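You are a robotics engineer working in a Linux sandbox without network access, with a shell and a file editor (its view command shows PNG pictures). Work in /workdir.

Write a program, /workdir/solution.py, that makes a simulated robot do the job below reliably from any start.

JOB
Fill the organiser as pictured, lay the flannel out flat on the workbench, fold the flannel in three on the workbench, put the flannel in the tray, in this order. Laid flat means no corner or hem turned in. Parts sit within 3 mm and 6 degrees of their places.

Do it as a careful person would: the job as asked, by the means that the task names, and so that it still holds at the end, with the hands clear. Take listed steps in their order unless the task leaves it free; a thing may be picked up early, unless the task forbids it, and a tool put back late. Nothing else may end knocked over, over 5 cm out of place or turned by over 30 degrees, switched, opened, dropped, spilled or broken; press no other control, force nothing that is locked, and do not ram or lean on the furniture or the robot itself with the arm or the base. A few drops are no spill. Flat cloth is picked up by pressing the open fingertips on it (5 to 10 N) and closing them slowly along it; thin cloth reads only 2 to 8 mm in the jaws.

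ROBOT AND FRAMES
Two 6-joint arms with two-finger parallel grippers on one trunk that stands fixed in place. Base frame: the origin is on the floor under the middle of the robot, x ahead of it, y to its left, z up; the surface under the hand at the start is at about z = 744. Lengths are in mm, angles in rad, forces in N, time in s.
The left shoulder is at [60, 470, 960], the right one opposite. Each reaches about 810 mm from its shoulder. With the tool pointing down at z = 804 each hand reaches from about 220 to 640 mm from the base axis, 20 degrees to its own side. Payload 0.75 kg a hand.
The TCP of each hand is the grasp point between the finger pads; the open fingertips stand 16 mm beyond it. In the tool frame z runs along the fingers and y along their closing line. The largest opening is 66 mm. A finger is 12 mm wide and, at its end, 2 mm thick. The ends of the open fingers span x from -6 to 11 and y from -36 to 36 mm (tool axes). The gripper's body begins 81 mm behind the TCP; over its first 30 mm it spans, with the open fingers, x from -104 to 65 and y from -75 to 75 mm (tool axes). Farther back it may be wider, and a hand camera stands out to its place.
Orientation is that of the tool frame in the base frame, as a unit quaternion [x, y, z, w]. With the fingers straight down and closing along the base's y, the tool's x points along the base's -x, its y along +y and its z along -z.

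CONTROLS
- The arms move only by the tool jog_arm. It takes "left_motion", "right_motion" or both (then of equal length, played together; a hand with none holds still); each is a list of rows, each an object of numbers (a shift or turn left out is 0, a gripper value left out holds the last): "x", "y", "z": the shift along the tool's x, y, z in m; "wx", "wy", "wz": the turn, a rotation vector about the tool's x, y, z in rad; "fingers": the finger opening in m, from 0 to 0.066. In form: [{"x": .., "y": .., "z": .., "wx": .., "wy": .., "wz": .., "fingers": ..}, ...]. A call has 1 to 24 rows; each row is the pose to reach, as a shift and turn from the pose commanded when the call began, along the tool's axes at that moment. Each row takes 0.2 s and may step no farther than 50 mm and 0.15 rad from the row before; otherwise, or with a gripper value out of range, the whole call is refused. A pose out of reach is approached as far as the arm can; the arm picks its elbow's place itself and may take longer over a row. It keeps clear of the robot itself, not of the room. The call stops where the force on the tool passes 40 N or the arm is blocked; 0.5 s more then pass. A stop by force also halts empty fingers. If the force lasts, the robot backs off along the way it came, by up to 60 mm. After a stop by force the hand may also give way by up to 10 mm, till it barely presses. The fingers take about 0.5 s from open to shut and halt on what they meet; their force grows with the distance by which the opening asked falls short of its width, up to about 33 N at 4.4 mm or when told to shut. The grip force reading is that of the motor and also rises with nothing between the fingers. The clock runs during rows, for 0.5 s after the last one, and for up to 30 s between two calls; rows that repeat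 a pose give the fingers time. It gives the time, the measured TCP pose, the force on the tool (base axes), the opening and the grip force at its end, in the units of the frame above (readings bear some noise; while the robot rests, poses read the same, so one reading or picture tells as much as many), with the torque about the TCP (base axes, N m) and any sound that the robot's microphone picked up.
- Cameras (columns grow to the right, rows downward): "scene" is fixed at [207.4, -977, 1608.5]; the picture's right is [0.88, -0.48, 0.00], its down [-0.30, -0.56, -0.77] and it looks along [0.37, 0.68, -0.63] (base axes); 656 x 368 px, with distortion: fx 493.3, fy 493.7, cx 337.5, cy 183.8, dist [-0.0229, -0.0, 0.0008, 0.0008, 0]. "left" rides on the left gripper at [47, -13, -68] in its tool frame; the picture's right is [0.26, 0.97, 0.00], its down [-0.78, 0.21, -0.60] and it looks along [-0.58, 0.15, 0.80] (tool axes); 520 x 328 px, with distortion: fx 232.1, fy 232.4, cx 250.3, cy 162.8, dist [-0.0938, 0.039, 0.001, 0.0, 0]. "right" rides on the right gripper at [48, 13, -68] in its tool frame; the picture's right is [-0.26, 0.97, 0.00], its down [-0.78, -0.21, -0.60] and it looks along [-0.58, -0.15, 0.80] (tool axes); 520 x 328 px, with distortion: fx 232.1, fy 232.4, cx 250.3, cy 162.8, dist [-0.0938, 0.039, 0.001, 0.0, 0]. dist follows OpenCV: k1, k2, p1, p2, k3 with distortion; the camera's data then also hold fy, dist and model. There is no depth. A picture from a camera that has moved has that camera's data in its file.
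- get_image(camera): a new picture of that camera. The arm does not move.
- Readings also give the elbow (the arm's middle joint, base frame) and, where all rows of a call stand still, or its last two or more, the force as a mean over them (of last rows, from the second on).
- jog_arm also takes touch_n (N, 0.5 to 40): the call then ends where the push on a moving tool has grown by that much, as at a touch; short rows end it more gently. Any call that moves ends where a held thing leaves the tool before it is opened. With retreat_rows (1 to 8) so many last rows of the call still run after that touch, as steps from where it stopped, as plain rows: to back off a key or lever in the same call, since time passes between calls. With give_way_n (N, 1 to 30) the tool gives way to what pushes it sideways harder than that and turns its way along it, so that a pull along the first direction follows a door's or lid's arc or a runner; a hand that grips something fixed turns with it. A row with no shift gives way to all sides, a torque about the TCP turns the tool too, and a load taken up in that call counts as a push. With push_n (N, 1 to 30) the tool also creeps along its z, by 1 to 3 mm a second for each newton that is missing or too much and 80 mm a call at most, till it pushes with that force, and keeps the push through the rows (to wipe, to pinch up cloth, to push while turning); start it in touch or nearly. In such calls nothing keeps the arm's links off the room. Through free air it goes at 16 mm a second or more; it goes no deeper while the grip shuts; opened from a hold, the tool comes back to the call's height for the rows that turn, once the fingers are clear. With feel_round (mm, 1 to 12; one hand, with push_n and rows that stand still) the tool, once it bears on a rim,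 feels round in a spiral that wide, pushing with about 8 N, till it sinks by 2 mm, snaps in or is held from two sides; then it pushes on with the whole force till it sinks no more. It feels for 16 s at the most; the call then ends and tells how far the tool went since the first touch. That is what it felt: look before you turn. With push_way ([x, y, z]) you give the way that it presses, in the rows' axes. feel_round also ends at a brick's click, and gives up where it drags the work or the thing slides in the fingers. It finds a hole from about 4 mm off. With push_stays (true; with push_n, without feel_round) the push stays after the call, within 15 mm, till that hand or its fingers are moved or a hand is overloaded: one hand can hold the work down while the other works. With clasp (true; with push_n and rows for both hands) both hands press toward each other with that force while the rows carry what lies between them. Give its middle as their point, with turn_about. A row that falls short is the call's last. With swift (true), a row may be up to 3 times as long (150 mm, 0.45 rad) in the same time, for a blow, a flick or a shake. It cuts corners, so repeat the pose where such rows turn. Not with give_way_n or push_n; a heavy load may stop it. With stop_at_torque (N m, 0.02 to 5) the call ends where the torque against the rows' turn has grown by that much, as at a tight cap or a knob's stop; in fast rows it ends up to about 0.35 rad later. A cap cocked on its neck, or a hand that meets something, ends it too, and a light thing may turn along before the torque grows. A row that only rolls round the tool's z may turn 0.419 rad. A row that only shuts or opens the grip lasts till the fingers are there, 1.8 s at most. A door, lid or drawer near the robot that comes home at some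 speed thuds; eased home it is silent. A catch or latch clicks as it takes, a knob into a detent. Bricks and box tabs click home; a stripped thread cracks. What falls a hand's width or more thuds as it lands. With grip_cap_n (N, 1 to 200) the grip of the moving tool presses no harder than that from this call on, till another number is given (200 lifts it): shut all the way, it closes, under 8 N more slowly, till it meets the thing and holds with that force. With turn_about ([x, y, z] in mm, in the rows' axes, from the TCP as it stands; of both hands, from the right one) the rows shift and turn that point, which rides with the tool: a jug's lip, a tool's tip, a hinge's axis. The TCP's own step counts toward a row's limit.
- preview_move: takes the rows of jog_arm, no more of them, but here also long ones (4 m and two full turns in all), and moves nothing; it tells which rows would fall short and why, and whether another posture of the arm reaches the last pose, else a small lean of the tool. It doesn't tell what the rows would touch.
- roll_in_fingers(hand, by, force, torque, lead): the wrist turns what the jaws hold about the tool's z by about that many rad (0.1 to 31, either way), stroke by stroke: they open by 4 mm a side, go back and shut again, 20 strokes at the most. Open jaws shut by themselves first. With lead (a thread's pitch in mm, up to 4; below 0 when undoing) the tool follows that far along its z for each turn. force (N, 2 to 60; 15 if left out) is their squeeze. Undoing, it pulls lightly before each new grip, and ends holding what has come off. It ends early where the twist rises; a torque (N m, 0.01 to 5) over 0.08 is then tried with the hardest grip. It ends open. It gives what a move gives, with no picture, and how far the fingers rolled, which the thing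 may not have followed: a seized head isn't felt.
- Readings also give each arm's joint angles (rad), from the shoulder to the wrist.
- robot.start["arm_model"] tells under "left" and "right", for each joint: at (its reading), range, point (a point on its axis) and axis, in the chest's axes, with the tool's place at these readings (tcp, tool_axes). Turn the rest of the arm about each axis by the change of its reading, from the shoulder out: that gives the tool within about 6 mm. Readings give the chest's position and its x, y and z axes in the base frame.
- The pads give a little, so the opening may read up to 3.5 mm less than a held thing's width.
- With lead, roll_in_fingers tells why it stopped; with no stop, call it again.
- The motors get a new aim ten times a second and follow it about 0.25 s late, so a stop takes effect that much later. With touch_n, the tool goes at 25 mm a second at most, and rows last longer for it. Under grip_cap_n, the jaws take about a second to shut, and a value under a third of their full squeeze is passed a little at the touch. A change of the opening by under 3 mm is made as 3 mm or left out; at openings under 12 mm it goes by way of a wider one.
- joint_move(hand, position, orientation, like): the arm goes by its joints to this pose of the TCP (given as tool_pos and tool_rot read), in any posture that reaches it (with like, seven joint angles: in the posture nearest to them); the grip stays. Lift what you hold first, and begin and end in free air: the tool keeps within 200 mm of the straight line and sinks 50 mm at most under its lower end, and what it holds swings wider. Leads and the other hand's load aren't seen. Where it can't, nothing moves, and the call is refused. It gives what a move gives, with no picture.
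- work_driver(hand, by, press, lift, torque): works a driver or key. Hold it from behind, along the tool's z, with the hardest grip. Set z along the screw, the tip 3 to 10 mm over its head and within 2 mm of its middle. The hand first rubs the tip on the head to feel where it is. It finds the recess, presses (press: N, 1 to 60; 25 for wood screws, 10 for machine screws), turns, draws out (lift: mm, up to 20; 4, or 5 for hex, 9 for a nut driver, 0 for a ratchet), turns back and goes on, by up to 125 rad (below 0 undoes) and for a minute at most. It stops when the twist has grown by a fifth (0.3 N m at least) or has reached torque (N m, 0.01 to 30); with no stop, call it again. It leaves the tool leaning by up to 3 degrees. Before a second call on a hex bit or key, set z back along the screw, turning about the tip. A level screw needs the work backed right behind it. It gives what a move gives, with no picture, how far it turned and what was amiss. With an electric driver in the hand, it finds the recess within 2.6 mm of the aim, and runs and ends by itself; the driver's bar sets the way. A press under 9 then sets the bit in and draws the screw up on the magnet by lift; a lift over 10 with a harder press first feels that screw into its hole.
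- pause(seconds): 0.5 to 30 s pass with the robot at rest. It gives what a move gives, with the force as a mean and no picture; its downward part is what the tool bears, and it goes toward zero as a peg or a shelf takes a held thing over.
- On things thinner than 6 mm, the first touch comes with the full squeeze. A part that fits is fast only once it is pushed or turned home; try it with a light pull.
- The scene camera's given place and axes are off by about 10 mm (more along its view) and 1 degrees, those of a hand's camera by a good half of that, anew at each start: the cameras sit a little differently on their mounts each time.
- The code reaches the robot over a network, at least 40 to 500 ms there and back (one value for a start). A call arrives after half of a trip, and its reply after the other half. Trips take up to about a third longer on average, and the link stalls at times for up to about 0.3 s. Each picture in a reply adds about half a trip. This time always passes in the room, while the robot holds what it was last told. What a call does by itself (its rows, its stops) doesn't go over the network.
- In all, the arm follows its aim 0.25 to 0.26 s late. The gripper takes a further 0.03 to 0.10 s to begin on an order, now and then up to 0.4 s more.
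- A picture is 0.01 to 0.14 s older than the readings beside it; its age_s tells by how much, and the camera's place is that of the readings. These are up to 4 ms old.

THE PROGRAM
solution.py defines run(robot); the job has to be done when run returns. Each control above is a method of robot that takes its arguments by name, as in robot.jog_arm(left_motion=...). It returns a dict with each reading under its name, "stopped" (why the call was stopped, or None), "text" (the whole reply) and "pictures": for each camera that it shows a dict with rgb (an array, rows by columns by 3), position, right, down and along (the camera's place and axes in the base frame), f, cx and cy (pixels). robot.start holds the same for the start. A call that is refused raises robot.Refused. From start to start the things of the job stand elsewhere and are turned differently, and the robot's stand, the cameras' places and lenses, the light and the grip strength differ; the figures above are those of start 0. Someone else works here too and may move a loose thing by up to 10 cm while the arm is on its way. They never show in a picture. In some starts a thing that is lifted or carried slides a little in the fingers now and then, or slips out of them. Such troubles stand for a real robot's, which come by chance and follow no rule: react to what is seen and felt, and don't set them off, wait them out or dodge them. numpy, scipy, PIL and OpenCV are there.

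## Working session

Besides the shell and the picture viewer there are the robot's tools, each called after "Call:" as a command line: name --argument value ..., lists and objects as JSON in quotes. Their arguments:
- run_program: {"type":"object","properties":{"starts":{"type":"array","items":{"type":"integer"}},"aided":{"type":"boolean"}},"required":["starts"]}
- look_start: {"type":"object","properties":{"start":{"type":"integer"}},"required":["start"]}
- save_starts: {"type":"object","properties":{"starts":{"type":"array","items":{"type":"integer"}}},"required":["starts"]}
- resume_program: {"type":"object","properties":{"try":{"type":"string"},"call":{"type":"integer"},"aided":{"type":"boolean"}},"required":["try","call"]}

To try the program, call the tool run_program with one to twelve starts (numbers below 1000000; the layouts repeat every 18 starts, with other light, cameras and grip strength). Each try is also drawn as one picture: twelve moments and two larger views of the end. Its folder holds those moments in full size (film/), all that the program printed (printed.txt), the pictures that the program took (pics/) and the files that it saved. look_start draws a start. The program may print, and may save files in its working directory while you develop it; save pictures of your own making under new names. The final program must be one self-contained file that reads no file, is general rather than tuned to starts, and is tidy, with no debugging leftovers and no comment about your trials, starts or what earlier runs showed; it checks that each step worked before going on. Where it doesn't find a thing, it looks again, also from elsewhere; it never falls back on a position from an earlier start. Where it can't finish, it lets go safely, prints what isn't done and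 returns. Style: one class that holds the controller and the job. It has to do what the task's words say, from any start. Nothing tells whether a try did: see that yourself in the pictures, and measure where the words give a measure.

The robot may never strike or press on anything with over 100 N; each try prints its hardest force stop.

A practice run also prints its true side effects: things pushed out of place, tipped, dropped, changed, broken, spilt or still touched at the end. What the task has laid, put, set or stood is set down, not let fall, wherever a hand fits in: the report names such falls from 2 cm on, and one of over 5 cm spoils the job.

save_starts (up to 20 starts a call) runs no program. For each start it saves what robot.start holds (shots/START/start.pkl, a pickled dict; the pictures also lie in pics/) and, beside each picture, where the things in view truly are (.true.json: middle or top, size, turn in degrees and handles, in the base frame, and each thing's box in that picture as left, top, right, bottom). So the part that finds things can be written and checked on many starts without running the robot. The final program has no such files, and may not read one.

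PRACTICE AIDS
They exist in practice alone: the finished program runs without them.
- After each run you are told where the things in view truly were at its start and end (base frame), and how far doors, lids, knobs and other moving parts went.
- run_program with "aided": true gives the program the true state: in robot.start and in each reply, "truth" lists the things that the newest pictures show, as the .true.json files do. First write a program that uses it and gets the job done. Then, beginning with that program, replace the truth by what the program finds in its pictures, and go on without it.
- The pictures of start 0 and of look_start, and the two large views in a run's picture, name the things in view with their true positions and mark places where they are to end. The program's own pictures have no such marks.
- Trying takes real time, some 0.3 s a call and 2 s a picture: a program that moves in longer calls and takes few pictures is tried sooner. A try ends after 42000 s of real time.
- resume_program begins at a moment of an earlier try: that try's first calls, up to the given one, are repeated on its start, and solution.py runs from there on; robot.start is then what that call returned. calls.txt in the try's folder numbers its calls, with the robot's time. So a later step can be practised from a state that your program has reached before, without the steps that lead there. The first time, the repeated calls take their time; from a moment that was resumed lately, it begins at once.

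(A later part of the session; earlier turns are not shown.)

```bash
cd /workdir && cat src/30_pictures.py src/40_calib.py
```

```text
    # ------------------------------------------------------------------ pictures

    BENCH_TINT = np.array([6.0, -14.0])
    BENCH_LEVEL = 180.0
    BORDER = 14

    @staticmethod
    def tint(rgb):
        """Red and blue against green, in per cent on a log scale."""
        logs = np.log(np.maximum(rgb, 0) + 6)
        return 100 * (logs[..., ::2] - logs[..., 1:2])

    def look(self, hand):
        return self.develop(hand, self.robot.get_image(camera=hand)["pictures"][hand])

    def develop(self, hand, picture):
        """Straighten a hand's picture and balance its colours on the bench top."""
        arm = self.arms[hand]
        raw = np.asarray(picture["rgb"], np.float32)
        lens = np.array([[picture["f"], 0, picture["cx"]], [0, picture.get("fy", picture["f"]), picture["cy"]],
                         [0, 0, 1]])
        matrix = lens + [[0, 0, self.BORDER], [0, 0, self.BORDER], [0, 0, 0]]
        size = (raw.shape[1] + 2 * self.BORDER, raw.shape[0] + 2 * self.BORDER)
        maps = cv2.initUndistortRectifyMap(lens, np.array(picture.get("dist", [0] * 5), float), None, matrix,
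                                           size, cv2.CV_32FC1)
        rgb = cv2.remap(raw, *maps, cv2.INTER_CUBIC, borderMode=cv2.BORDER_REPLICATE).clip(0, 255)
        framed = cv2.remap(np.ones(raw.shape[:2], np.float32), *maps, cv2.INTER_LINEAR) > 0.99
        rgb = cv2.GaussianBlur(rgb * self.balance(arm, raw), (0, 0), 0.6)
        tint = self.tint(cv2.GaussianBlur(rgb, (0, 0), 0.6))
        view = SimpleNamespace(hand=hand, q=arm.q, opening=arm.opening, matrix=matrix, rgb=rgb, grey=rgb.mean(2),
                               red=tint[..., 0].copy(), blue=tint[..., 1].copy(), framed=framed, hues={})
        self.locate_view(view)
        return view

    def balance(self, arm, raw):
        """Gains that give the bench top, the commonest bright surface, its standard colour."""
        patches = cv2.resize(raw, None, fx=0.125, fy=0.125, interpolation=cv2.INTER_AREA).reshape(-1, 3)
        tints, green = self.tint(patches), patches[:, 1]
        bright = green > 0.75 * np.percentile(green, 95)
        if len(arm.tints) < 4000:
            plausible = (np.abs(tints - self.BENCH_TINT).max(1) < 14) & (patches.max(1) < 246)
            arm.tints = np.r_[arm.tints, tints[bright & plausible], [self.BENCH_TINT]]
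            close = norm(arm.tints[::8, None] - arm.tints, axis=-1) < 1.5
            arm.cast = np.median(arm.tints[close[close.sum(1).argmax()]], axis=0) - self.BENCH_TINT
        bench = bright & (norm(tints - arm.cast - self.BENCH_TINT, axis=1) < 4)
        if bench.sum() > 60:
            arm.level = np.median(green[bench])
        return (np.exp(-np.insert(arm.cast, 1, 0) / 100) * self.BENCH_LEVEL / arm.level).astype(np.float32)

    def locate_view(self, view):
        """Work out where a picture was taken from, and which of its pixels the fingers leave clear."""
        view.camera = self.tool(view.hand, view.q) @ self.mount(view.hand)
        hidden = (~view.framed).astype(np.uint8)
        blade = [(-2, 0, 17), (8, 0, 17), (8, 2.5, 17), (-27, 7, -54), (22, 7, -54), (22, 33, -54), (-27, 33, -54)]
        root = [(17, 20, -24), (18, 32, -28), (21, 43, -42), (23, 45, -56), (-40, 45, -80), (-40, -6, -80),
                (-20, 40, -30), (0, -6, -75)]
        for side, corners in itertools.product((-1, 1), (blade, root)):
            points = (np.array(corners) + [0, view.opening / 2, 0]) * [1, side, 1]
            pixels = self.project(view, points, self.mount(view.hand))
            cv2.fillConvexPoly(hidden, cv2.convexHull(np.round(pixels).astype(np.int32)), 1)
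        view.clear = 1 - cv2.dilate(hidden, np.ones((5, 5), np.uint8)).astype(np.float32)

    def project(self, view, points, camera=None):
        camera = view.camera if camera is None else camera
        seen = (points - camera[:3, 3]) @ camera[:3, :3]
        return seen[..., :2] / np.maximum(seen[..., 2:], 2) * np.diag(view.matrix)[:2] + view.matrix[:2, 2]

    def rays(self, view, pixels):
        pixels = np.asarray(pixels, float)
        flat = np.concatenate([pixels, np.ones(pixels.shape[:-1] + (1,))], -1)
        return self.unit(flat @ (view.camera[:3, :3] @ inv(view.matrix)).T)

    @staticmethod
    def sample(image, pixels):
        """Image values at pixels of any array shape; zero outside of the image."""
        flat = np.clip(pixels, -1e4, 1e4).reshape(-1, 2).astype(np.float32)
        padded = np.resize(flat, (len(flat) // 1024 + 1, 1024, 2))
        values = cv2.remap(image, padded, None, cv2.INTER_LINEAR)
        return values.reshape((-1,) + image.shape[2:])[:len(flat)].reshape(pixels.shape[:-1] + image.shape[2:])

    @classmethod
    def grid(cls, pose, half, step):
        """A raster of points in a pose's x-y plane, indexed by x and then y."""
        x, y = (np.arange(-int(h / step), int(h / step) + 1) * step for h in np.broadcast_to(half, 2))
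        return cls.apply(pose, np.stack(np.meshgrid(x, y, [0.0], indexing="ij"), -1)[:, :, 0])

    def across(self, view, camera, points, along, outward):
        """The pixels of points on edges and the directions in which one crosses these edges outward."""
        pixels = self.project(view, points, camera)
        normals = self.unit((self.project(view, points + 0.1 * along, camera) - pixels)[:, ::-1] * [-1, 1])
        out = self.project(view, points + 0.1 * outward, camera) - pixels
        return pixels, normals * np.sign((normals * out).sum(1))[:, None]

    @staticmethod
    def peaks(strength, offsets):
        """For each row, the offset of its greatest value, and that value (0 if it lies at an end)."""
        best = strength.argmax(1)
        inner, rows = best.clip(1, len(offsets) - 2), np.arange(len(best))
        before, peak, after = (strength[rows, inner + k] for k in (-1, 0, 1))
        share = 0.5 * (before - after) / np.minimum(before - 2 * peak + after, -1e-6)
        return offsets[inner] + share.clip(-1, 1) * (offsets[1] - offsets[0]), np.where(best == inner, peak, 0)

    def fit_edges(self, view, image, clear, camera, edges, reaches, spread=(20, 20, 20, 0.08, 0.08, 0.08)):
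        """Refine a camera pose so that model edges lie where the image rises outward.

        Gives the pose, its information, and the count and the share of clear edge points that fit.
        """
        change, spread = np.zeros(6), np.maximum(spread, 1e-5)

        def moved(x):
            return self.frame(camera[:3, 3]) @ self.twist(x) @ self.frame(rotation=camera[:3, :3])

        def misfit(x):
            gaps = self.project(view, edges[0][use], moved(x)) - targets[use]
            return (gaps * normals[use]).sum(1) / (0.2 * reach)

        for reach in reaches:
            pixels, normals = self.across(view, moved(change), *edges)
            offsets = np.arange(-reach - 1, reach + 1.1, 0.5)
            lines = pixels[:, None] + normals[:, None] * offsets[:, None]
            values, usable = self.sample(image, lines), self.sample(clear, lines) > 0.99
            found, rise = self.peaks((values[:, 2:] - values[:, :-2]) * (usable[:, 2:] & usable[:, :-2]),
                                     offsets[1:-1])
            in_view = usable[:, np.abs(offsets) <= 2].all(1)
            use = in_view & (rise > 3)
            targets = pixels + normals * found[:, None]
            change, information = self.solve(misfit, change, 1.2, spread)
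        count = int((np.abs(misfit(change)) < 1.6).sum())
        return moved(change), information, count, count / max(in_view.sum(), 1)

    def vantage(self, hand, target, distance, yaw, pitch):
        """A free tool pose whose camera sees the target above the gap between the fingers, or None."""
        eye, sight = self.mount(hand)[:3, 3], self.mount(hand)[:3, :3] @ self.unit(np.array([0, -0.2, 1]))
        sideways = self.unit(np.cross(target - self.arms[hand].shoulder[:3, 3], [0, 0, 1]))
        points = self.hand_points(self.WIDE)
        options = itertools.product(range(0, 400, 12), np.arange(-40, 33 + pitch / 2, 4))
        for farther, lean in sorted(options, key=lambda option: option[0] / 2 + abs(option[1])):
            rotation = Rotation.from_rotvec(sideways * np.radians(lean)).as_matrix() @ self.downward(yaw, pitch)
            pose = self.frame(target - rotation @ (eye + sight * (distance + farther)), rotation)
            placed = self.apply(pose, points)
            if (placed[:, 2].min() > self.bench + self.HEADROOM and self.reaches(hand, pose)
                    and self.distances(placed).min() > 25):
                return pose
        return None
    # ------------------------------------------------------------------ calibration

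    # Half length, half width, the heights of foot and top over the bench, and how far the foot is set in.
    LANDMARKS = {"organiser": (63.5, 103.5, 8.0, 34.0, 0.0), "board": (170.0, 120.0, 0.0, 8.0, 0.0),
                 "tray": (150.0, 105.0, 0.0, 18.5, 8.0), "leaflet": (96.5, 210.0, 0.0, 265.0, 0.0)}
    # The holes in the leaflet's order: x and y on the organiser's top, and the half width.
    HOLES = {"cleanser": (30, 66, 19.55), "toner": (30, 0, 17.7), "serum": (30, -66, 14.1),
             "clay pot": (-30, 66, 25.6), "cup": (-30, 0, 23.75), "eye balm": (-30, -66, 17.15)}
    HOLE_DEPTH = 16.0

    def landmark(self, name, place=None, bench=None):
        """The pose of the middle of a landmark's top."""
        x, y, yaw = self.places[name] if place is None else place
        top = (self.bench if bench is None else bench) + self.LANDMARKS[name][3]
        return self.frame((x, y, top), self.turn("Z", yaw))

    def finger_edges(self, opening):
        rows = []
        for side in (-1, 1):
            half = 0.507 * opening
            rows += [(x, side * half, 16.7, 1, 0, 0, 0, -side, 0) for x in np.linspace(-0.5, 6.5, 8)]
            rows += [(-1.95 - 0.355 * d, side * (half - 0.05 + 0.0977 * d), 16.7 - d, -0.355, side * 0.0977, -1,
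                      0, -side, 0) for d in np.linspace(3, 50, 16)]
            rows += [(7.92 + 0.203 * d, side * (half + 2.1 + 0.431 * d), 16.7 - d, 0.203, side * 0.431, -1,
                      1, 0, 0) for d in np.linspace(3, 42, 16)]
        return np.split(np.array(rows), 3, axis=1)

    def hole_edges(self, names, step=10):
        angles = np.radians(np.arange(step / 2, 360, step))
        outward = np.c_[np.cos(angles), np.sin(angles), 0 * angles]
        points, normals = [], []
        for name in names:
            x, y, half = self.HOLES[name]
            rim, out = outward, outward
            if name == "toner":
                rim = outward / np.abs(outward).max(1, keepdims=True)
                rim = rim[np.abs(rim).sum(1) < 1.9]
                out = np.trunc(rim * 1.001)
            points.append(rim * half + [x, y, 0])
            normals.append(out)
        normals = np.concatenate(normals)
        return np.concatenate(points), np.cross([0, 0, 1], normals), normals

    def outline_edges(self, name, eye):
        """A landmark's outline as seen from a point in its frame: on each side its top or its foot."""
        half_x, half_y, foot, top, inset = self.LANDMARKS[name]
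        half = np.array([half_x, half_y, 0])
        rows = []
        for out in np.array([(1, 0, 0), (0, 1, 0), (-1, 0, 0), (0, -1, 0)]):
            along = np.cross([0, 0, 1], out)
            foot_shows = (eye - half * out) @ out * (top - foot) > eye[2] * inset
            drop = foot_shows * ([0, 0, foot - top] - inset * out)
            rows += [np.r_[half * (out + share * along) + drop, along, out] for share in np.linspace(-0.85, 0.85, 28)]
        return np.split(np.array(rows), 3, axis=1)

    def likeness(self, view, name):
        """From -1 to 1, how much each pixel has a landmark's colour."""
        warmth = view.red - view.blue
        if name == "organiser":
            margins = [(warmth - 33) / 6, (-view.blue - 18) / 4]
        elif name == "board":
            margins = [(6 - warmth) / 6, (20 - view.blue) / 5, (12 - np.abs(view.red + 3)) / 4, (view.grey - 85) / 15,
                       (185 - view.grey) / 10]
        else:
            margins = [np.maximum((8 - warmth) / 6, (70 - view.grey) / 10), (25 - view.blue) / 5,
                       (150 - view.grey) / 15]
        return np.clip(np.min(margins, axis=0), -1, 1)

    def search(self, views, name, guess, span, turns):
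        """The best place near a guess for a rectangle of a landmark's colour, and the share of it that is seen."""
        step = 3.0
        half = np.array(self.LANDMARKS[name][:2])
        inner, outer = (tuple(2 * int((h + rim) / step) + 1 for h in half[::-1]) for rim in (0, 18))
        images = [self.likeness(view, name) * view.clear for view in views]
        best = (-np.inf, None, 0)
        for yaw in turns:
            pose = guess @ self.frame(rotation=self.turn("Z", yaw))
            points = self.grid(pose, half + span + 18, step)
            votes = np.clip(sum(self.sample(image, self.project(view, points))
                                for view, image in zip(views, images)), -1, 1)
            inside, around = (cv2.boxFilter(votes, -1, size, normalize=False, borderType=cv2.BORDER_CONSTANT)
                              for size in (inner, outer))
            score = np.where(norm(points - guess[:3, 3], axis=-1) < span, inside - 2 * (around - inside), -np.inf)
            at = np.unravel_index(score.argmax(), score.shape)
            if score[at] > best[0]:
                best = (score[at], self.frame(points[at], pose[:3, :3]), inside[at] / np.prod(inner))
        return best[1:]

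    def sight_fingers(self, view):
        """Measure where the camera sits on its hand, from the outlines of the fingers."""
        edges, mount = self.finger_edges(view.opening), self.arms[view.hand].mount
        normals = self.across(view, mount, *edges)[1]
        shifts = np.array(list(itertools.product(np.arange(-18, 18.1, 1.5), repeat=3)))
        pixels = self.project(view, edges[0] - shifts[:, None], mount)
        light = np.log(cv2.GaussianBlur(view.grey, (0, 0), 1.5) + 15)
        contrast = self.sample(light, pixels + 3 * normals) - self.sample(light, pixels - 3 * normals)
        guess = self.frame(shifts[contrast.clip(-0.7, 0.7).sum(1).argmax()]) @ mount
        camera, information, count, _ = self.fit_edges(view, view.grey, view.framed.astype(np.float32), guess,
                                                       edges, (6, 4, 2, 2))
        if count > 50:
            self.note_sighting(view, "fingers", camera, information)

    def sight(self, view, name, span=70, turns=(-8, -4, 0, 4, 8)):
        """Measure a camera's pose relative to a landmark. Gives that pose and its information, or None."""
        pose, share = self.search([view], name, self.landmark(name), span, turns)
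        if share < 0.35:
            return None
        camera = inv(pose) @ view.camera
        outside = -cv2.GaussianBlur(self.likeness(view, name), (0, 0), 1.0) * 20
        outline = self.outline_edges(name, camera[:3, 3])
        camera = self.fit_edges(view, outside, view.clear, camera, outline, (12, 8, 5))[0]
        if name == "organiser":
            wood = view.clear * (cv2.dilate(outside, np.ones((3, 3))) < 10)
            holes = self.hole_edges([part for part in self.HOLES if part not in self.seated])
            fit = self.fit_edges(view, view.grey, wood, camera, holes, (6, 4, 3, 2, 2))
        else:
            fit = self.fit_edges(view, view.grey, view.clear, camera, outline, (4, 3, 2, 2))
        camera, information, count, share = fit
        return (camera, information * (1 if name == "organiser" else 0.1)) if count > 55 and share > 0.6 else None

    def note_sighting(self, view, name, camera, information):
        """Keep a measurement, allowing for the noise of the readings, and calibrate anew."""
        noise = np.diag(np.array([0.35, 0.35, 0.35, 0.002, 0.002, 0.002]) ** 2) * (0.2 if name == "fingers" else 1)
        weight = np.linalg.cholesky(inv(inv(information + 1e-6 * np.eye(6)) + noise)).T
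        weight = weight @ np.kron(np.eye(2), camera[:3, :3])
        self.sightings.append(SimpleNamespace(hand=view.hand, q=view.q, name=name, camera=camera, weight=weight))
        self.calibrate()
        self.locate_view(view)

    def calibrate(self):
        """Fit the joint offsets, camera mounts, arm bases, bench height and landmarks to all sightings."""
        names = [name for name in self.places if any(s.name == name for s in self.sightings)]
        spread = np.r_[np.radians([1.2, 1.2, 1.5, 3, 3, 3]), [5] * 3, np.radians([0.5] * 3), [3] * 3,
                       np.radians([0.3] * 2)]
        known = np.concatenate([np.zeros(34), [self.bench]] + [self.places[name] for name in names])

        def unpack(x):
            x = x + known
            return dict(zip(self.HANDS, (x[:17], x[17:34]))), x[34], dict(zip(names, x[35:].reshape(-1, 3)))

        def misfit(x):
            errors, bench, places = unpack(x)
            rows = []
            for s in self.sightings:
                camera = self.mount(s.hand, errors[s.hand])
                if s.name != "fingers":
                    landmark = self.landmark(s.name, places[s.name], bench)
                    camera = inv(landmark) @ self.tool(s.hand, s.q, errors[s.hand]) @ camera
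                rows.append(s.weight @ self.untwist(inv(s.camera) @ camera))
            return np.concatenate(rows)

        start = np.concatenate([self.arms[hand].errors for hand in self.HANDS] + [np.zeros(len(known) - 34)])
        x, _ = self.solve(misfit, start, 3.0, np.r_[spread, spread, [15.0] * (len(known) - 34)])
        errors, self.bench, places = unpack(x)
        self.places.update(places)
        for hand in self.HANDS:
            self.arms[hand].errors = errors[hand]

    def discover(self, view, name):
        """Look for a landmark anywhere round the spot that a picture shows."""
        ray = self.rays(view, view.matrix[:2, 2])
        spot = view.camera[:3, 3] + ray * (self.bench - view.camera[2, 3]) / ray[2]
        pose, share = self.search([view], name, self.landmark(name, (*spot[:2], 0)), 330, range(-90, 90, 6))
        for flip in (0, 180):
            self.places[name] = np.r_[pose[:2, 3], self.bearing(pose[:, 0]) + flip]
            sighting = self.sight(view, name, 20)
            if sighting:
                self.note_sighting(view, name, *sighting)
                return True
        del self.places[name]
        return False

    def study(self, view):
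        """Use every landmark in a picture for the calibration."""
        for name in ("organiser", "tray"):
            sighting = view and name in self.places and self.sight(view, name)
            if sighting:
                self.note_sighting(view, name, *sighting)

    def visit(self, hand, target, distance, yaw, pitch):
        """Take a picture of a point from a given side; None if the arm cannot get there."""
        pose = self.vantage(hand, np.asarray(target, float), distance, yaw, pitch)
        if pose is None:
            return None
        self.move(hand, pose, speed=230)
        return self.look(hand)

    def find_landmark(self, hand, name):
        """Search the hand's side of the bench for a landmark."""
        for x, y, yaw in [(430, 330, 0), (430, 440, 0), (430, 200, 0), (480, 330, -70), (380, 380, 60), (430, 80, -30)]:
            side = self.SIDE[hand]
            self.move(hand, self.frame((x, side * y, 1030), self.downward(side * yaw, 22)), speed=230)
            view = self.look(hand)
            self.sight_fingers(view)
            if self.discover(view, name):
                return view
        raise self.Trouble(f"the {name} was not found")

    def park(self, *hands):
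        """Raise the hands and take them to their own sides."""
        routes = {}
        for hand in hands:
            pose = self.tool(hand)
            rest = self.frame((330, self.SIDE[hand] * 450, 1030), self.downward())
            routes[hand] = [self.raised(pose, max(self.bench + 170 - pose[2, 3], 0)), rest]
        self.travel(routes, speed=230)

    def survey(self):
        """Find the organiser, the board and the tray, and calibrate both arms on them."""
        for hand in self.HANDS:
            self.sight_fingers(self.develop(hand, self.robot.start["pictures"][hand]))
        self.park(*self.HANDS)
        views = [self.find_landmark("left", "organiser")]
        for side in [(260, 90, 20), (250, 0, 25), (330, 0, -15), (260, -80, 20), (260, -150, 20)]:
            views.append(self.visit("left", self.landmark("organiser")[:3, 3], *side))
            self.study(views[-1])
        self.park("left")
        self.find_landmark("right", "tray")
        for name, side in [("tray", (360, -70, 20)), ("tray", (370, 10, -15)), ("tray", (350, 100, 15)),
                           ("organiser", (480, 50, -30)), ("organiser", (420, 90, -20))]:
            self.study(self.visit("right", self.landmark(name)[:3, 3], *side))
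        self.park("right")
        views = [view for view in views if view]
        for view in views:
            self.locate_view(view)
        under = self.landmark("board", self.places["organiser"]) @ self.frame((-95, 0, 0))
        board = self.search(views, "board", under, 20, range(-3, 4))[0]
        self.places["board"] = np.r_[board[:2, 3], self.bearing(board[:, 0])]
        return views
```

```bash
cd /workdir && cat src/45_clear.py src/50_parts.py
```

```text
    # ------------------------------------------------------------------ keeping clear

    def hand_points(self, opening):
        """Points all over the fingers, the rail, the cameras and the wrist, in the tool frame."""
        points = []
        for depth in np.r_[0:40:4, 40:96:8]:
            d = min(depth, 66)
            across = np.linspace(-2 - 0.42 * d, 8 + 0.2 * d + 7 * (depth > 52), 5)
            outward = opening / 2 + np.linspace(0.098 * d, 2.1 + 0.431 * d, 3)
            points += itertools.product(across, np.r_[outward, -outward], [16.7 - depth])
        for box in [((-28, 16), (-75, 75), (-110, -81)), ((30, 65), (-24, 24), (-92, -68)),
                    ((-112, -50), (-23, 23), (-140, -92)), ((-32, 32), (-60, 60), (-215, -135))]:
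            points += itertools.product(*(np.linspace(low, high, (high - low) // 18 + 2) for low, high in box))
        return np.array(points)

    @staticmethod
    def outside(*excesses):
        """The distance from a shape, given how far points lie beyond each of its bounds."""
        excesses = np.array(excesses)
        return norm(np.maximum(excesses, 0), axis=0) + np.minimum(excesses.max(0), 0)

    def part_distance(self, name, pose, points):
        x, y, z = self.apply(inv(pose), points).T
        distances = []
        for colour, rings in self.SHAPES[name].items():
            (low, _), (high, radius) = np.min(rings, axis=0), np.max(rings, axis=0)
            sideways = (np.abs(x), np.abs(y)) if colour == self.SQUARE else (np.hypot(x, y),)
            distances.append(self.outside(low - z, z - high, *(np.array(sideways) - radius)))
        return np.min(distances, axis=0)

    def distances(self, points, ignore=()):
        """How far points are from the bench and from all that is known to stand on it."""
        distances = [points[:, 2] - self.bench + 1e3 * ("bench" in ignore)]
        for name in set(self.places) - set(ignore):
            x, y, z = self.apply(inv(self.landmark(name)), points).T
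            half_x, half_y, _, top, _ = self.LANDMARKS[name]
            ahead = (np.abs(x) * top + z * half_x) / np.hypot(top, half_x) if name == "leaflet" else np.abs(x) - half_x
            distances.append(self.outside(ahead, np.abs(y) - half_y, z))
        distances += [self.part_distance(name, pose, points) for name, pose in self.parts.items() if name not in ignore]
        return np.min(distances, axis=0)

    def clearance(self, pose, opening=WIDE, ignore=()):
        return self.distances(self.apply(pose, self.hand_points(opening)), ignore).min()

    # ------------------------------------------------------------------ seeing the parts

    # Each part as a stack of coloured sections, each a list of rings (height, radius), from the foot up.
    SHAPES = {
        "cleanser": {"white": [(0, 17.8), (1.5, 19), (66, 19), (70, 15)], "lilac": [(70, 11.5), (87, 11.5), (88, 10.5)]},
        "toner": {"pink": [(0, 16), (1, 17), (65, 17), (66, 16)], "gold": [(66, 10.5), (83, 10.5), (84, 9.5)]},
        "serum": {"amber": [(0, 12.5), (1.5, 13.5), (45, 13.5), (48, 11)], "gold": [(48, 9), (60, 9)],
                  "black": [(60, 5.8), (76, 5.8), (78, 4)]},
        "clay pot": {"green": [(0, 24), (1.5, 25), (33, 25)], "white": [(33, 25.5), (45, 25.5), (46, 24.5)]},
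        "cup": {"teal": [(0, 21), (41, 25.6), (42, 25.2)]},
        "eye balm": {"blue": [(0, 15.5), (1.5, 16.5), (31, 16.5)], "mirror": [(31, 17), (41, 17), (42, 16)]},
    }
    SQUARE = "pink"
    ANY_WAY = (5, 5, 5, 0.2, 0.2, 0.2)
    # The range of each colour in the angle of its tint, the strength of its tint, and grey.
    COLOURS = {"white": ((-400, 400), (-8, 7), (95, 300)), "black": ((-400, 400), (-30, 45), (-50, 80)),
               "lilac": ((46, 78), (16, 54), (60, 300)), "pink": ((2, 40), (11, 90), (62, 300)),
               "gold": ((-90, -25), (26, 150), (30, 300)), "amber": ((-48, 22), (6, 150), (8, 105)),
               "green": ((-160, -112), (18, 160), (25, 300)), "teal": ((160, 194), (36, 400), (5, 300)),
               "blue": ((96, 140), (22, 300), (15, 300)), "flannel": ((42, 84), (20, 140), (22, 300)),
               "bench": ((-84, -50), (9, 24), (110, 225))}
    # Labels and their print as boxes: lower and upper edge, half of the angle spanned, and how much lighter they are.
    LABELS = {"cleanser": [(24.5, 65, 72, 0.07), (53.3, 54.7, 72, -0.2), (57, 61, 43, -0.18), (47, 51.5, 23, -0.3),
                           (40.5, 45, 55, -0.3), (31, 37, 50, -0.07), (26, 30, 20, -0.15)],
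              "toner": [(20.5, 59.5, 40, 0.3), (20.5, 59.5, 181, 0.3), (20.5, 59.5, 140, -0.3)],
              "serum": [(15.5, 44.5, 73, 1.0)], "clay pot": [(10.5, 31, 70, 1.0)], "eye balm": [(10, 28.5, 70, 1.0)]}

    def hue(self, view, colour):
        """From -1 to 1, how much each pixel has a colour; a mirror has none."""
        if colour == "mirror":
            return np.zeros_like(view.grey)
        if colour not in view.hues:
            ranges = self.COLOURS[colour]
            middle = sum(ranges[0]) / 2
            angle = middle + self.wrap(np.degrees(np.arctan2(view.blue, view.red)) - middle)
            margins = [np.minimum(channel - low, high - channel) / min((high - low) / 4, 8)
                       for channel, (low, high) in zip((angle, np.hypot(view.red, view.blue), view.grey), ranges)]
            view.hues[colour] = np.clip(np.min(margins, axis=0), -1, 1)
        return view.hues[colour]

    def around(self, colour, angles, heights, radii):
        """Points round a section of a part, and the level directions in which they face."""
        angles, heights, radii = np.broadcast_arrays(np.radians(angles), heights, radii)
        rim = facing = np.stack([np.cos(angles), np.sin(angles), 0 * angles], -1)
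        if colour == self.SQUARE:
            rim = rim / norm(rim, 24, axis=-1, keepdims=True)
            facing = self.unit(rim ** 23)
        return rim * radii[..., None] + heights[..., None] * [0, 0, 1], facing

    def skin(self, name):
        """Patches of points all over a part, as (colour, weight, points, normals)."""
        patches, sections = [], list(self.SHAPES[name].items())
        shares, angles = (np.arange(48) + 0.5) / 48, np.arange(48) * 137.5
        for (colour, rings), above in itertools.zip_longest(sections, sections[1:]):
            heights, radii = np.array(rings, float).T
            low, high = max(heights[0], self.sunk(name)), heights[-1]
            z = low + shares * (high - low)
            patches.append((colour, 2 * radii.max() * (high - low),
                            *self.around(colour, angles, z, np.interp(z, heights, radii))))
            for z, inner, outer, way in [(high, above[1][0][1] if above else 0, radii[-1], 1),
                                         (0, 0, radii[0] * (low == 0), -1)]:
                if outer > inner:
                    points = self.around(colour, angles, z, np.sqrt(inner ** 2 + shares * (outer ** 2 - inner ** 2)))[0]
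                    patches.append((colour, outer ** 2 - inner ** 2, points, np.tile([0.0, 0, way], (48, 1))))
        return [patch for patch in patches if patch[0] != "mirror"]

    def match(self, views, name, poses):
        """For each pose, from -1 to 1, how well the pictures show the part's colours where it would be.

        Its other colours and its label's white count a little, as they may cover any spot.
        """
        total, count = np.zeros((2, len(poses)))
        turns = poses[:, :3, :3].transpose(0, 2, 1)
        covers = [colour for colour in self.SHAPES[name] if colour != "mirror"] + ["white"] * (name in self.LABELS)
        for colour, weight, points, normals in self.skin(name):
            points, normals = points @ turns + poses[:, None, :3, 3], normals @ turns
            for view in views:
                if (name, colour) not in view.hues:
                    view.hues[name, colour] = view.clear * (0.2 + np.max(
                        [self.hue(view, other) - 0.7 * (other != colour) for other in covers], axis=0))
                facing = np.maximum((self.unit(view.camera[:3, 3] - points) * normals).sum(-1), 0)
                facing *= weight * (0.3 if colour == "white" else 1)
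                total += (facing * self.sample(view.hues[name, colour], self.project(view, points))).sum(1)
                count += facing.sum(1)
        return total / count - 0.2

    def support(self, points):
        """The height of the surface under points."""
        height = np.full(points.shape[:-1], self.bench)
        for name in ("board", "organiser"):
            top = self.landmark(name)
            height[(np.abs(self.apply(inv(top), points)[..., :2]) < self.LANDMARKS[name][:2]).all(-1)] = top[2, 3]
        return height

    def size(self, name):
        """A part's height and its greatest radius."""
        return np.concatenate(list(self.SHAPES[name].values())).max(0)

    def climb(self, views, name, pose, spread, rounds=5):
        """Improve a pose by trying random changes about the part's middle. Gives the pose and its match."""
        middle, random = self.frame((0, 0, self.size(name)[0] / 2)), np.random.default_rng(0)
        for shrink in 0.62 ** np.arange(rounds):
            changes = np.r_[np.zeros((1, 6)), random.normal(size=(160, 6)) * spread * shrink]
            poses = np.tile(pose @ middle, (len(changes), 1, 1))
            poses[:, :3, 3] += changes[:, :3]
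            poses[:, :3, :3] = Rotation.from_rotvec(changes[:, 3:]).as_matrix() @ pose[:3, :3]
            poses = poses @ inv(middle)
            scores = self.match(views, name, poses)
            pose = poses[scores.argmax()]
        return pose, scores.max()

    def candidates(self, views, name, near, span):
        """Likely poses of a part round a point: standing, lying, upside down and leaning."""
        height, radius = self.size(name)
        colour, rings = next(item for item in self.SHAPES[name].items() if item[0] != "white")
        level = (rings[0][0] + rings[-1][0]) / 2
        images = [cv2.GaussianBlur(np.maximum(self.hue(view, colour), 0) * view.clear, (0, 0), 5) ** 0.5
                  for view in views]
        spots = self.grid(self.frame(near), span, 5).reshape(-1, 3)
        found = []
        for tilt, rise, headings in ([(0, level, range(0, 90, 22))]
                                     + [(90, radius, range(first, first + 60, 15)) for first in range(0, 360, 60)]
                                     + [(180, height - level, [0])]):
            spots[:, 2] = self.support(spots) + rise
            votes = sum(self.sample(image, self.project(view, spots)) for view, image in zip(views, images))
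            turned = np.array([self.frame(rotation=self.turn("ZY", heading, tilt)) for heading in headings])
            tried = []
            for _ in range(40):
                seed = spots[votes.argmax()]
                votes[norm(spots - seed, axis=1) < 9] = -1
                tried += list(self.frame(seed) @ turned @ self.frame((0, 0, -level)))
            pose = tried[self.match(views, name, np.array(tried)).argmax()]
            found.append(self.climb(views, name, pose, np.array([5, 5, 0, 0, 0, 0.15]), 3)[0])
        middle = self.frame((0, 0, height / 2))
        return found + [found[0] @ middle @ self.frame(rotation=self.turn("ZYZ", heading, 20, -heading)) @ inv(middle)
                        for heading in range(0, 360, 72)]

    def seek(self, views, name, near, span):
        """The pose of a part that fits the pictures best, and from 0 to 1 how well."""
        poses = self.candidates(views, name, near, span)
        scores = self.match(views, name, np.array(poses))
        fits = [self.refine(views, name, pose, self.ANY_WAY, (7, 5, 3, 2))
                for pose, score in zip(poses, scores) if score > scores.max() - 0.35]
        scores = self.match(views, name, np.array([pose for pose, _ in fits])) / 2 + [share for _, share in fits]
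        return self.refine(views, name, fits[scores.argmax()][0], self.ANY_WAY)

    def hull(self, view, name, pose, colour, sunk=0):
        """The corners of the outline of a part's section in a picture: in the part's frame, and as pixels."""
        heights, radii = np.array(self.SHAPES[name][colour], float).T
        shown = np.maximum(heights, sunk)[:, None]
        points = self.around(colour, np.arange(0, 360, 3), shown, np.interp(shown, heights, radii))[0].reshape(-1, 3)
        pixels = self.project(view, self.apply(pose, points)).clip(-1e4, 1e4)
        corners = cv2.convexHull(pixels.astype(np.float32), returnPoints=False)[:, 0]
        return points[corners], pixels[corners]

    def uncovered(self, view, covers):
        """The clear pixels of a picture, less those of the given (name, pose, colour) sections."""
        hidden = np.zeros(view.clear.shape, np.uint8)
        for name, pose, colour in covers:
            pixels = self.hull(view, name, pose, colour, self.sunk(name))[1]
            cv2.fillConvexPoly(hidden, np.round(pixels).astype(np.int32), 1)
        return view.clear * (1 - cv2.dilate(hidden, np.ones((3, 3), np.uint8)))

    def sunk(self, name):
        return self.HOLE_DEPTH * (name in self.seated)

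    def in_front(self, view, name, pose):
        """The sections of other parts that stand nearer to the camera than a part at this pose."""
        return [(other, place, colour) for other, place in self.parts.items() for colour in self.SHAPES[other]
                if other != name and norm((place - view.camera)[:2, 3]) < norm((pose - view.camera)[:2, 3])]

    def trace(self, view, name, pose, reach):
        """Find a part's edges within so many pixels of where they are expected.

        Gives rows of (point in the part's frame, pixel found, normal), and how many were looked for.
        """
        rows, count = [], 0
        eye = self.apply(inv(pose), view.camera[:3, 3])[2]
        order = sorted(self.SHAPES[name].items(), key=lambda item: max(item[1][0][0] - eye, eye - item[1][-1][0]))
        covers = self.in_front(view, name, pose)
        offsets = np.arange(-reach - 2, reach + 2.1, 0.5)
        for colour, _ in order:
            clear = self.uncovered(view, covers)
            covers.append((name, pose, colour))
            corners = np.concatenate(self.hull(view, name, pose, colour, self.sunk(name)), axis=1)
            sides = np.roll(corners, -1, 0) - corners
            marks = np.r_[0, np.cumsum(norm(sides[:, 3:], axis=1))]
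            shares, k = np.modf(np.interp(np.arange(0, marks[-1], 2.0), marks, np.arange(len(marks))))
            k = k.astype(int) % len(corners)
            points = corners[k, :3] + sides[k, :3] * shares[:, None]
            pixels, normals = self.project(view, self.apply(pose, points)), self.unit(sides[k, :2:-1] * [1, -1])
            lines = pixels[:, None] + normals[:, None] * offsets[:, None]
            rgb, hue, usable = (self.sample(image, lines) for image in (view.rgb, self.hue(view, colour), clear))
            strength = (norm(rgb[:, 4:-2] - rgb[:, 2:-4], axis=-1) * (usable[:, 3:-3] > 0.99))
            liking = np.clip(0.3 + 0.5 * (hue[:, :-6] - hue[:, 6:]), 0, 1) / (1 + (offsets[3:-3] / reach) ** 2)
            nearby = np.abs(np.arange(strength.shape[1]) - (np.sqrt(strength) * liking).argmax(1)[:, None]) <= 2
            found, rise = self.peaks(strength * nearby, offsets[3:-3])
            in_view = usable[:, np.abs(offsets) <= 1.5].min(1) > 0.99
            rows.append(np.c_[points, pixels + normals * found[:, None], normals][in_view & (rise > 5)])
            count += (0.2 + 0.8 * in_view).sum()
        return np.concatenate(rows), count

    def refine(self, views, name, pose, spread, reaches=(5, 3, 2, 2), pivot=None):
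        """Fit a part's outline to pictures, by shifts and turns of about `spread` in the pivot's frame.

        Gives the pose and the share of the outline that fits.
        """
        pivot = self.frame(pose[:3, 3]) if pivot is None else pivot
        change, spread = np.zeros(6), np.maximum(spread, 1e-5)

        def moved(x):
            return pivot @ self.twist(x) @ inv(pivot) @ pose

        def misfit(x):
            place = moved(x)
            return np.concatenate([((self.project(view, self.apply(place, rows[:, :3])) - rows[:, 3:5])
                                    * rows[:, 5:]).sum(1) for view, (rows, _) in zip(views, traces)]) / reach

        for reach in reaches:
            traces = [self.trace(view, name, moved(change), reach) for view in views]
            change = self.solve(misfit, change, 0.3, spread)[0]
        return moved(change), (np.abs(misfit(change)) * reach < 1).sum() / (sum(count for _, count in traces) + 10)

    def read_label(self, views, name, pose):
        """Turn a part's pose about its axis till its label faces -x. Also gives the doubt, in degrees."""
        colour, rings = next(iter(self.SHAPES[name].items()))
        angles = np.arange(360.0)
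        z = np.arange(self.sunk(name) + 3, self.LABELS[name][0][1] - 1.5, 0.5)[:, None]
        model = sum(lighter * ((low <= z) & (z < high) & (np.abs(angles - 180) <= half))
                    for low, high, half, lighter in self.LABELS[name])
        model = cv2.GaussianBlur(model, (0, 0), 2, sigmaY=1.6)
        points, normals = self.around(colour, angles, z, rings[1][1])
        misfit = np.zeros(360)

        def turned(seen, pattern):
            return np.fft.irfft((np.fft.rfft(seen) * np.fft.rfft(pattern).conj()).sum(0))

        for view in views:
            place = self.refine([view], name, pose, (1, 1, 0, 0, 0, 0), (3, 2))[0]
            spots = self.apply(place, points)
            pixels = self.project(view, spots)
            toward = self.unit((self.apply(inv(place), view.camera[:3, 3]) - points) * [1, 1, 0])
            weight = (np.clip((toward * normals).sum(-1) - 0.25, 0, 0.5)
                      * self.sample(self.uncovered(view, self.in_front(view, name, place)), pixels))
            seen, pattern = np.log(self.sample(view.rgb, pixels).min(-1) + 20), model
            if colour == "white":
                shade = [cv2.blur(image, (1, 31)) for image in (seen * weight, weight + 1e-6, model)]
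                seen, pattern = (seen - shade[0] / shade[1]).clip(-0.3, 0.2), model - shade[2]
            else:
                paper = np.clip(1.6 - np.hypot(*(self.sample(tint, pixels) for tint in (view.red, view.blue))) / 18, 0, 1)
                seen = paper * np.clip((seen - 4.3) * 2.5, 0, 1) * model.max()
            misfit += (turned(weight, pattern ** 2) - 2 * turned(weight * seen, pattern)) / (pattern ** 2).sum()
        best = misfit.argmin()
        doubt = np.abs(self.wrap(angles - best, 180 if colour == self.SQUARE else 360))[misfit < misfit[best] + 0.004]
        return pose @ self.frame(rotation=self.turn("Z", round(best / 90) * 90 if colour == self.SQUARE else best)), doubt.max()
```

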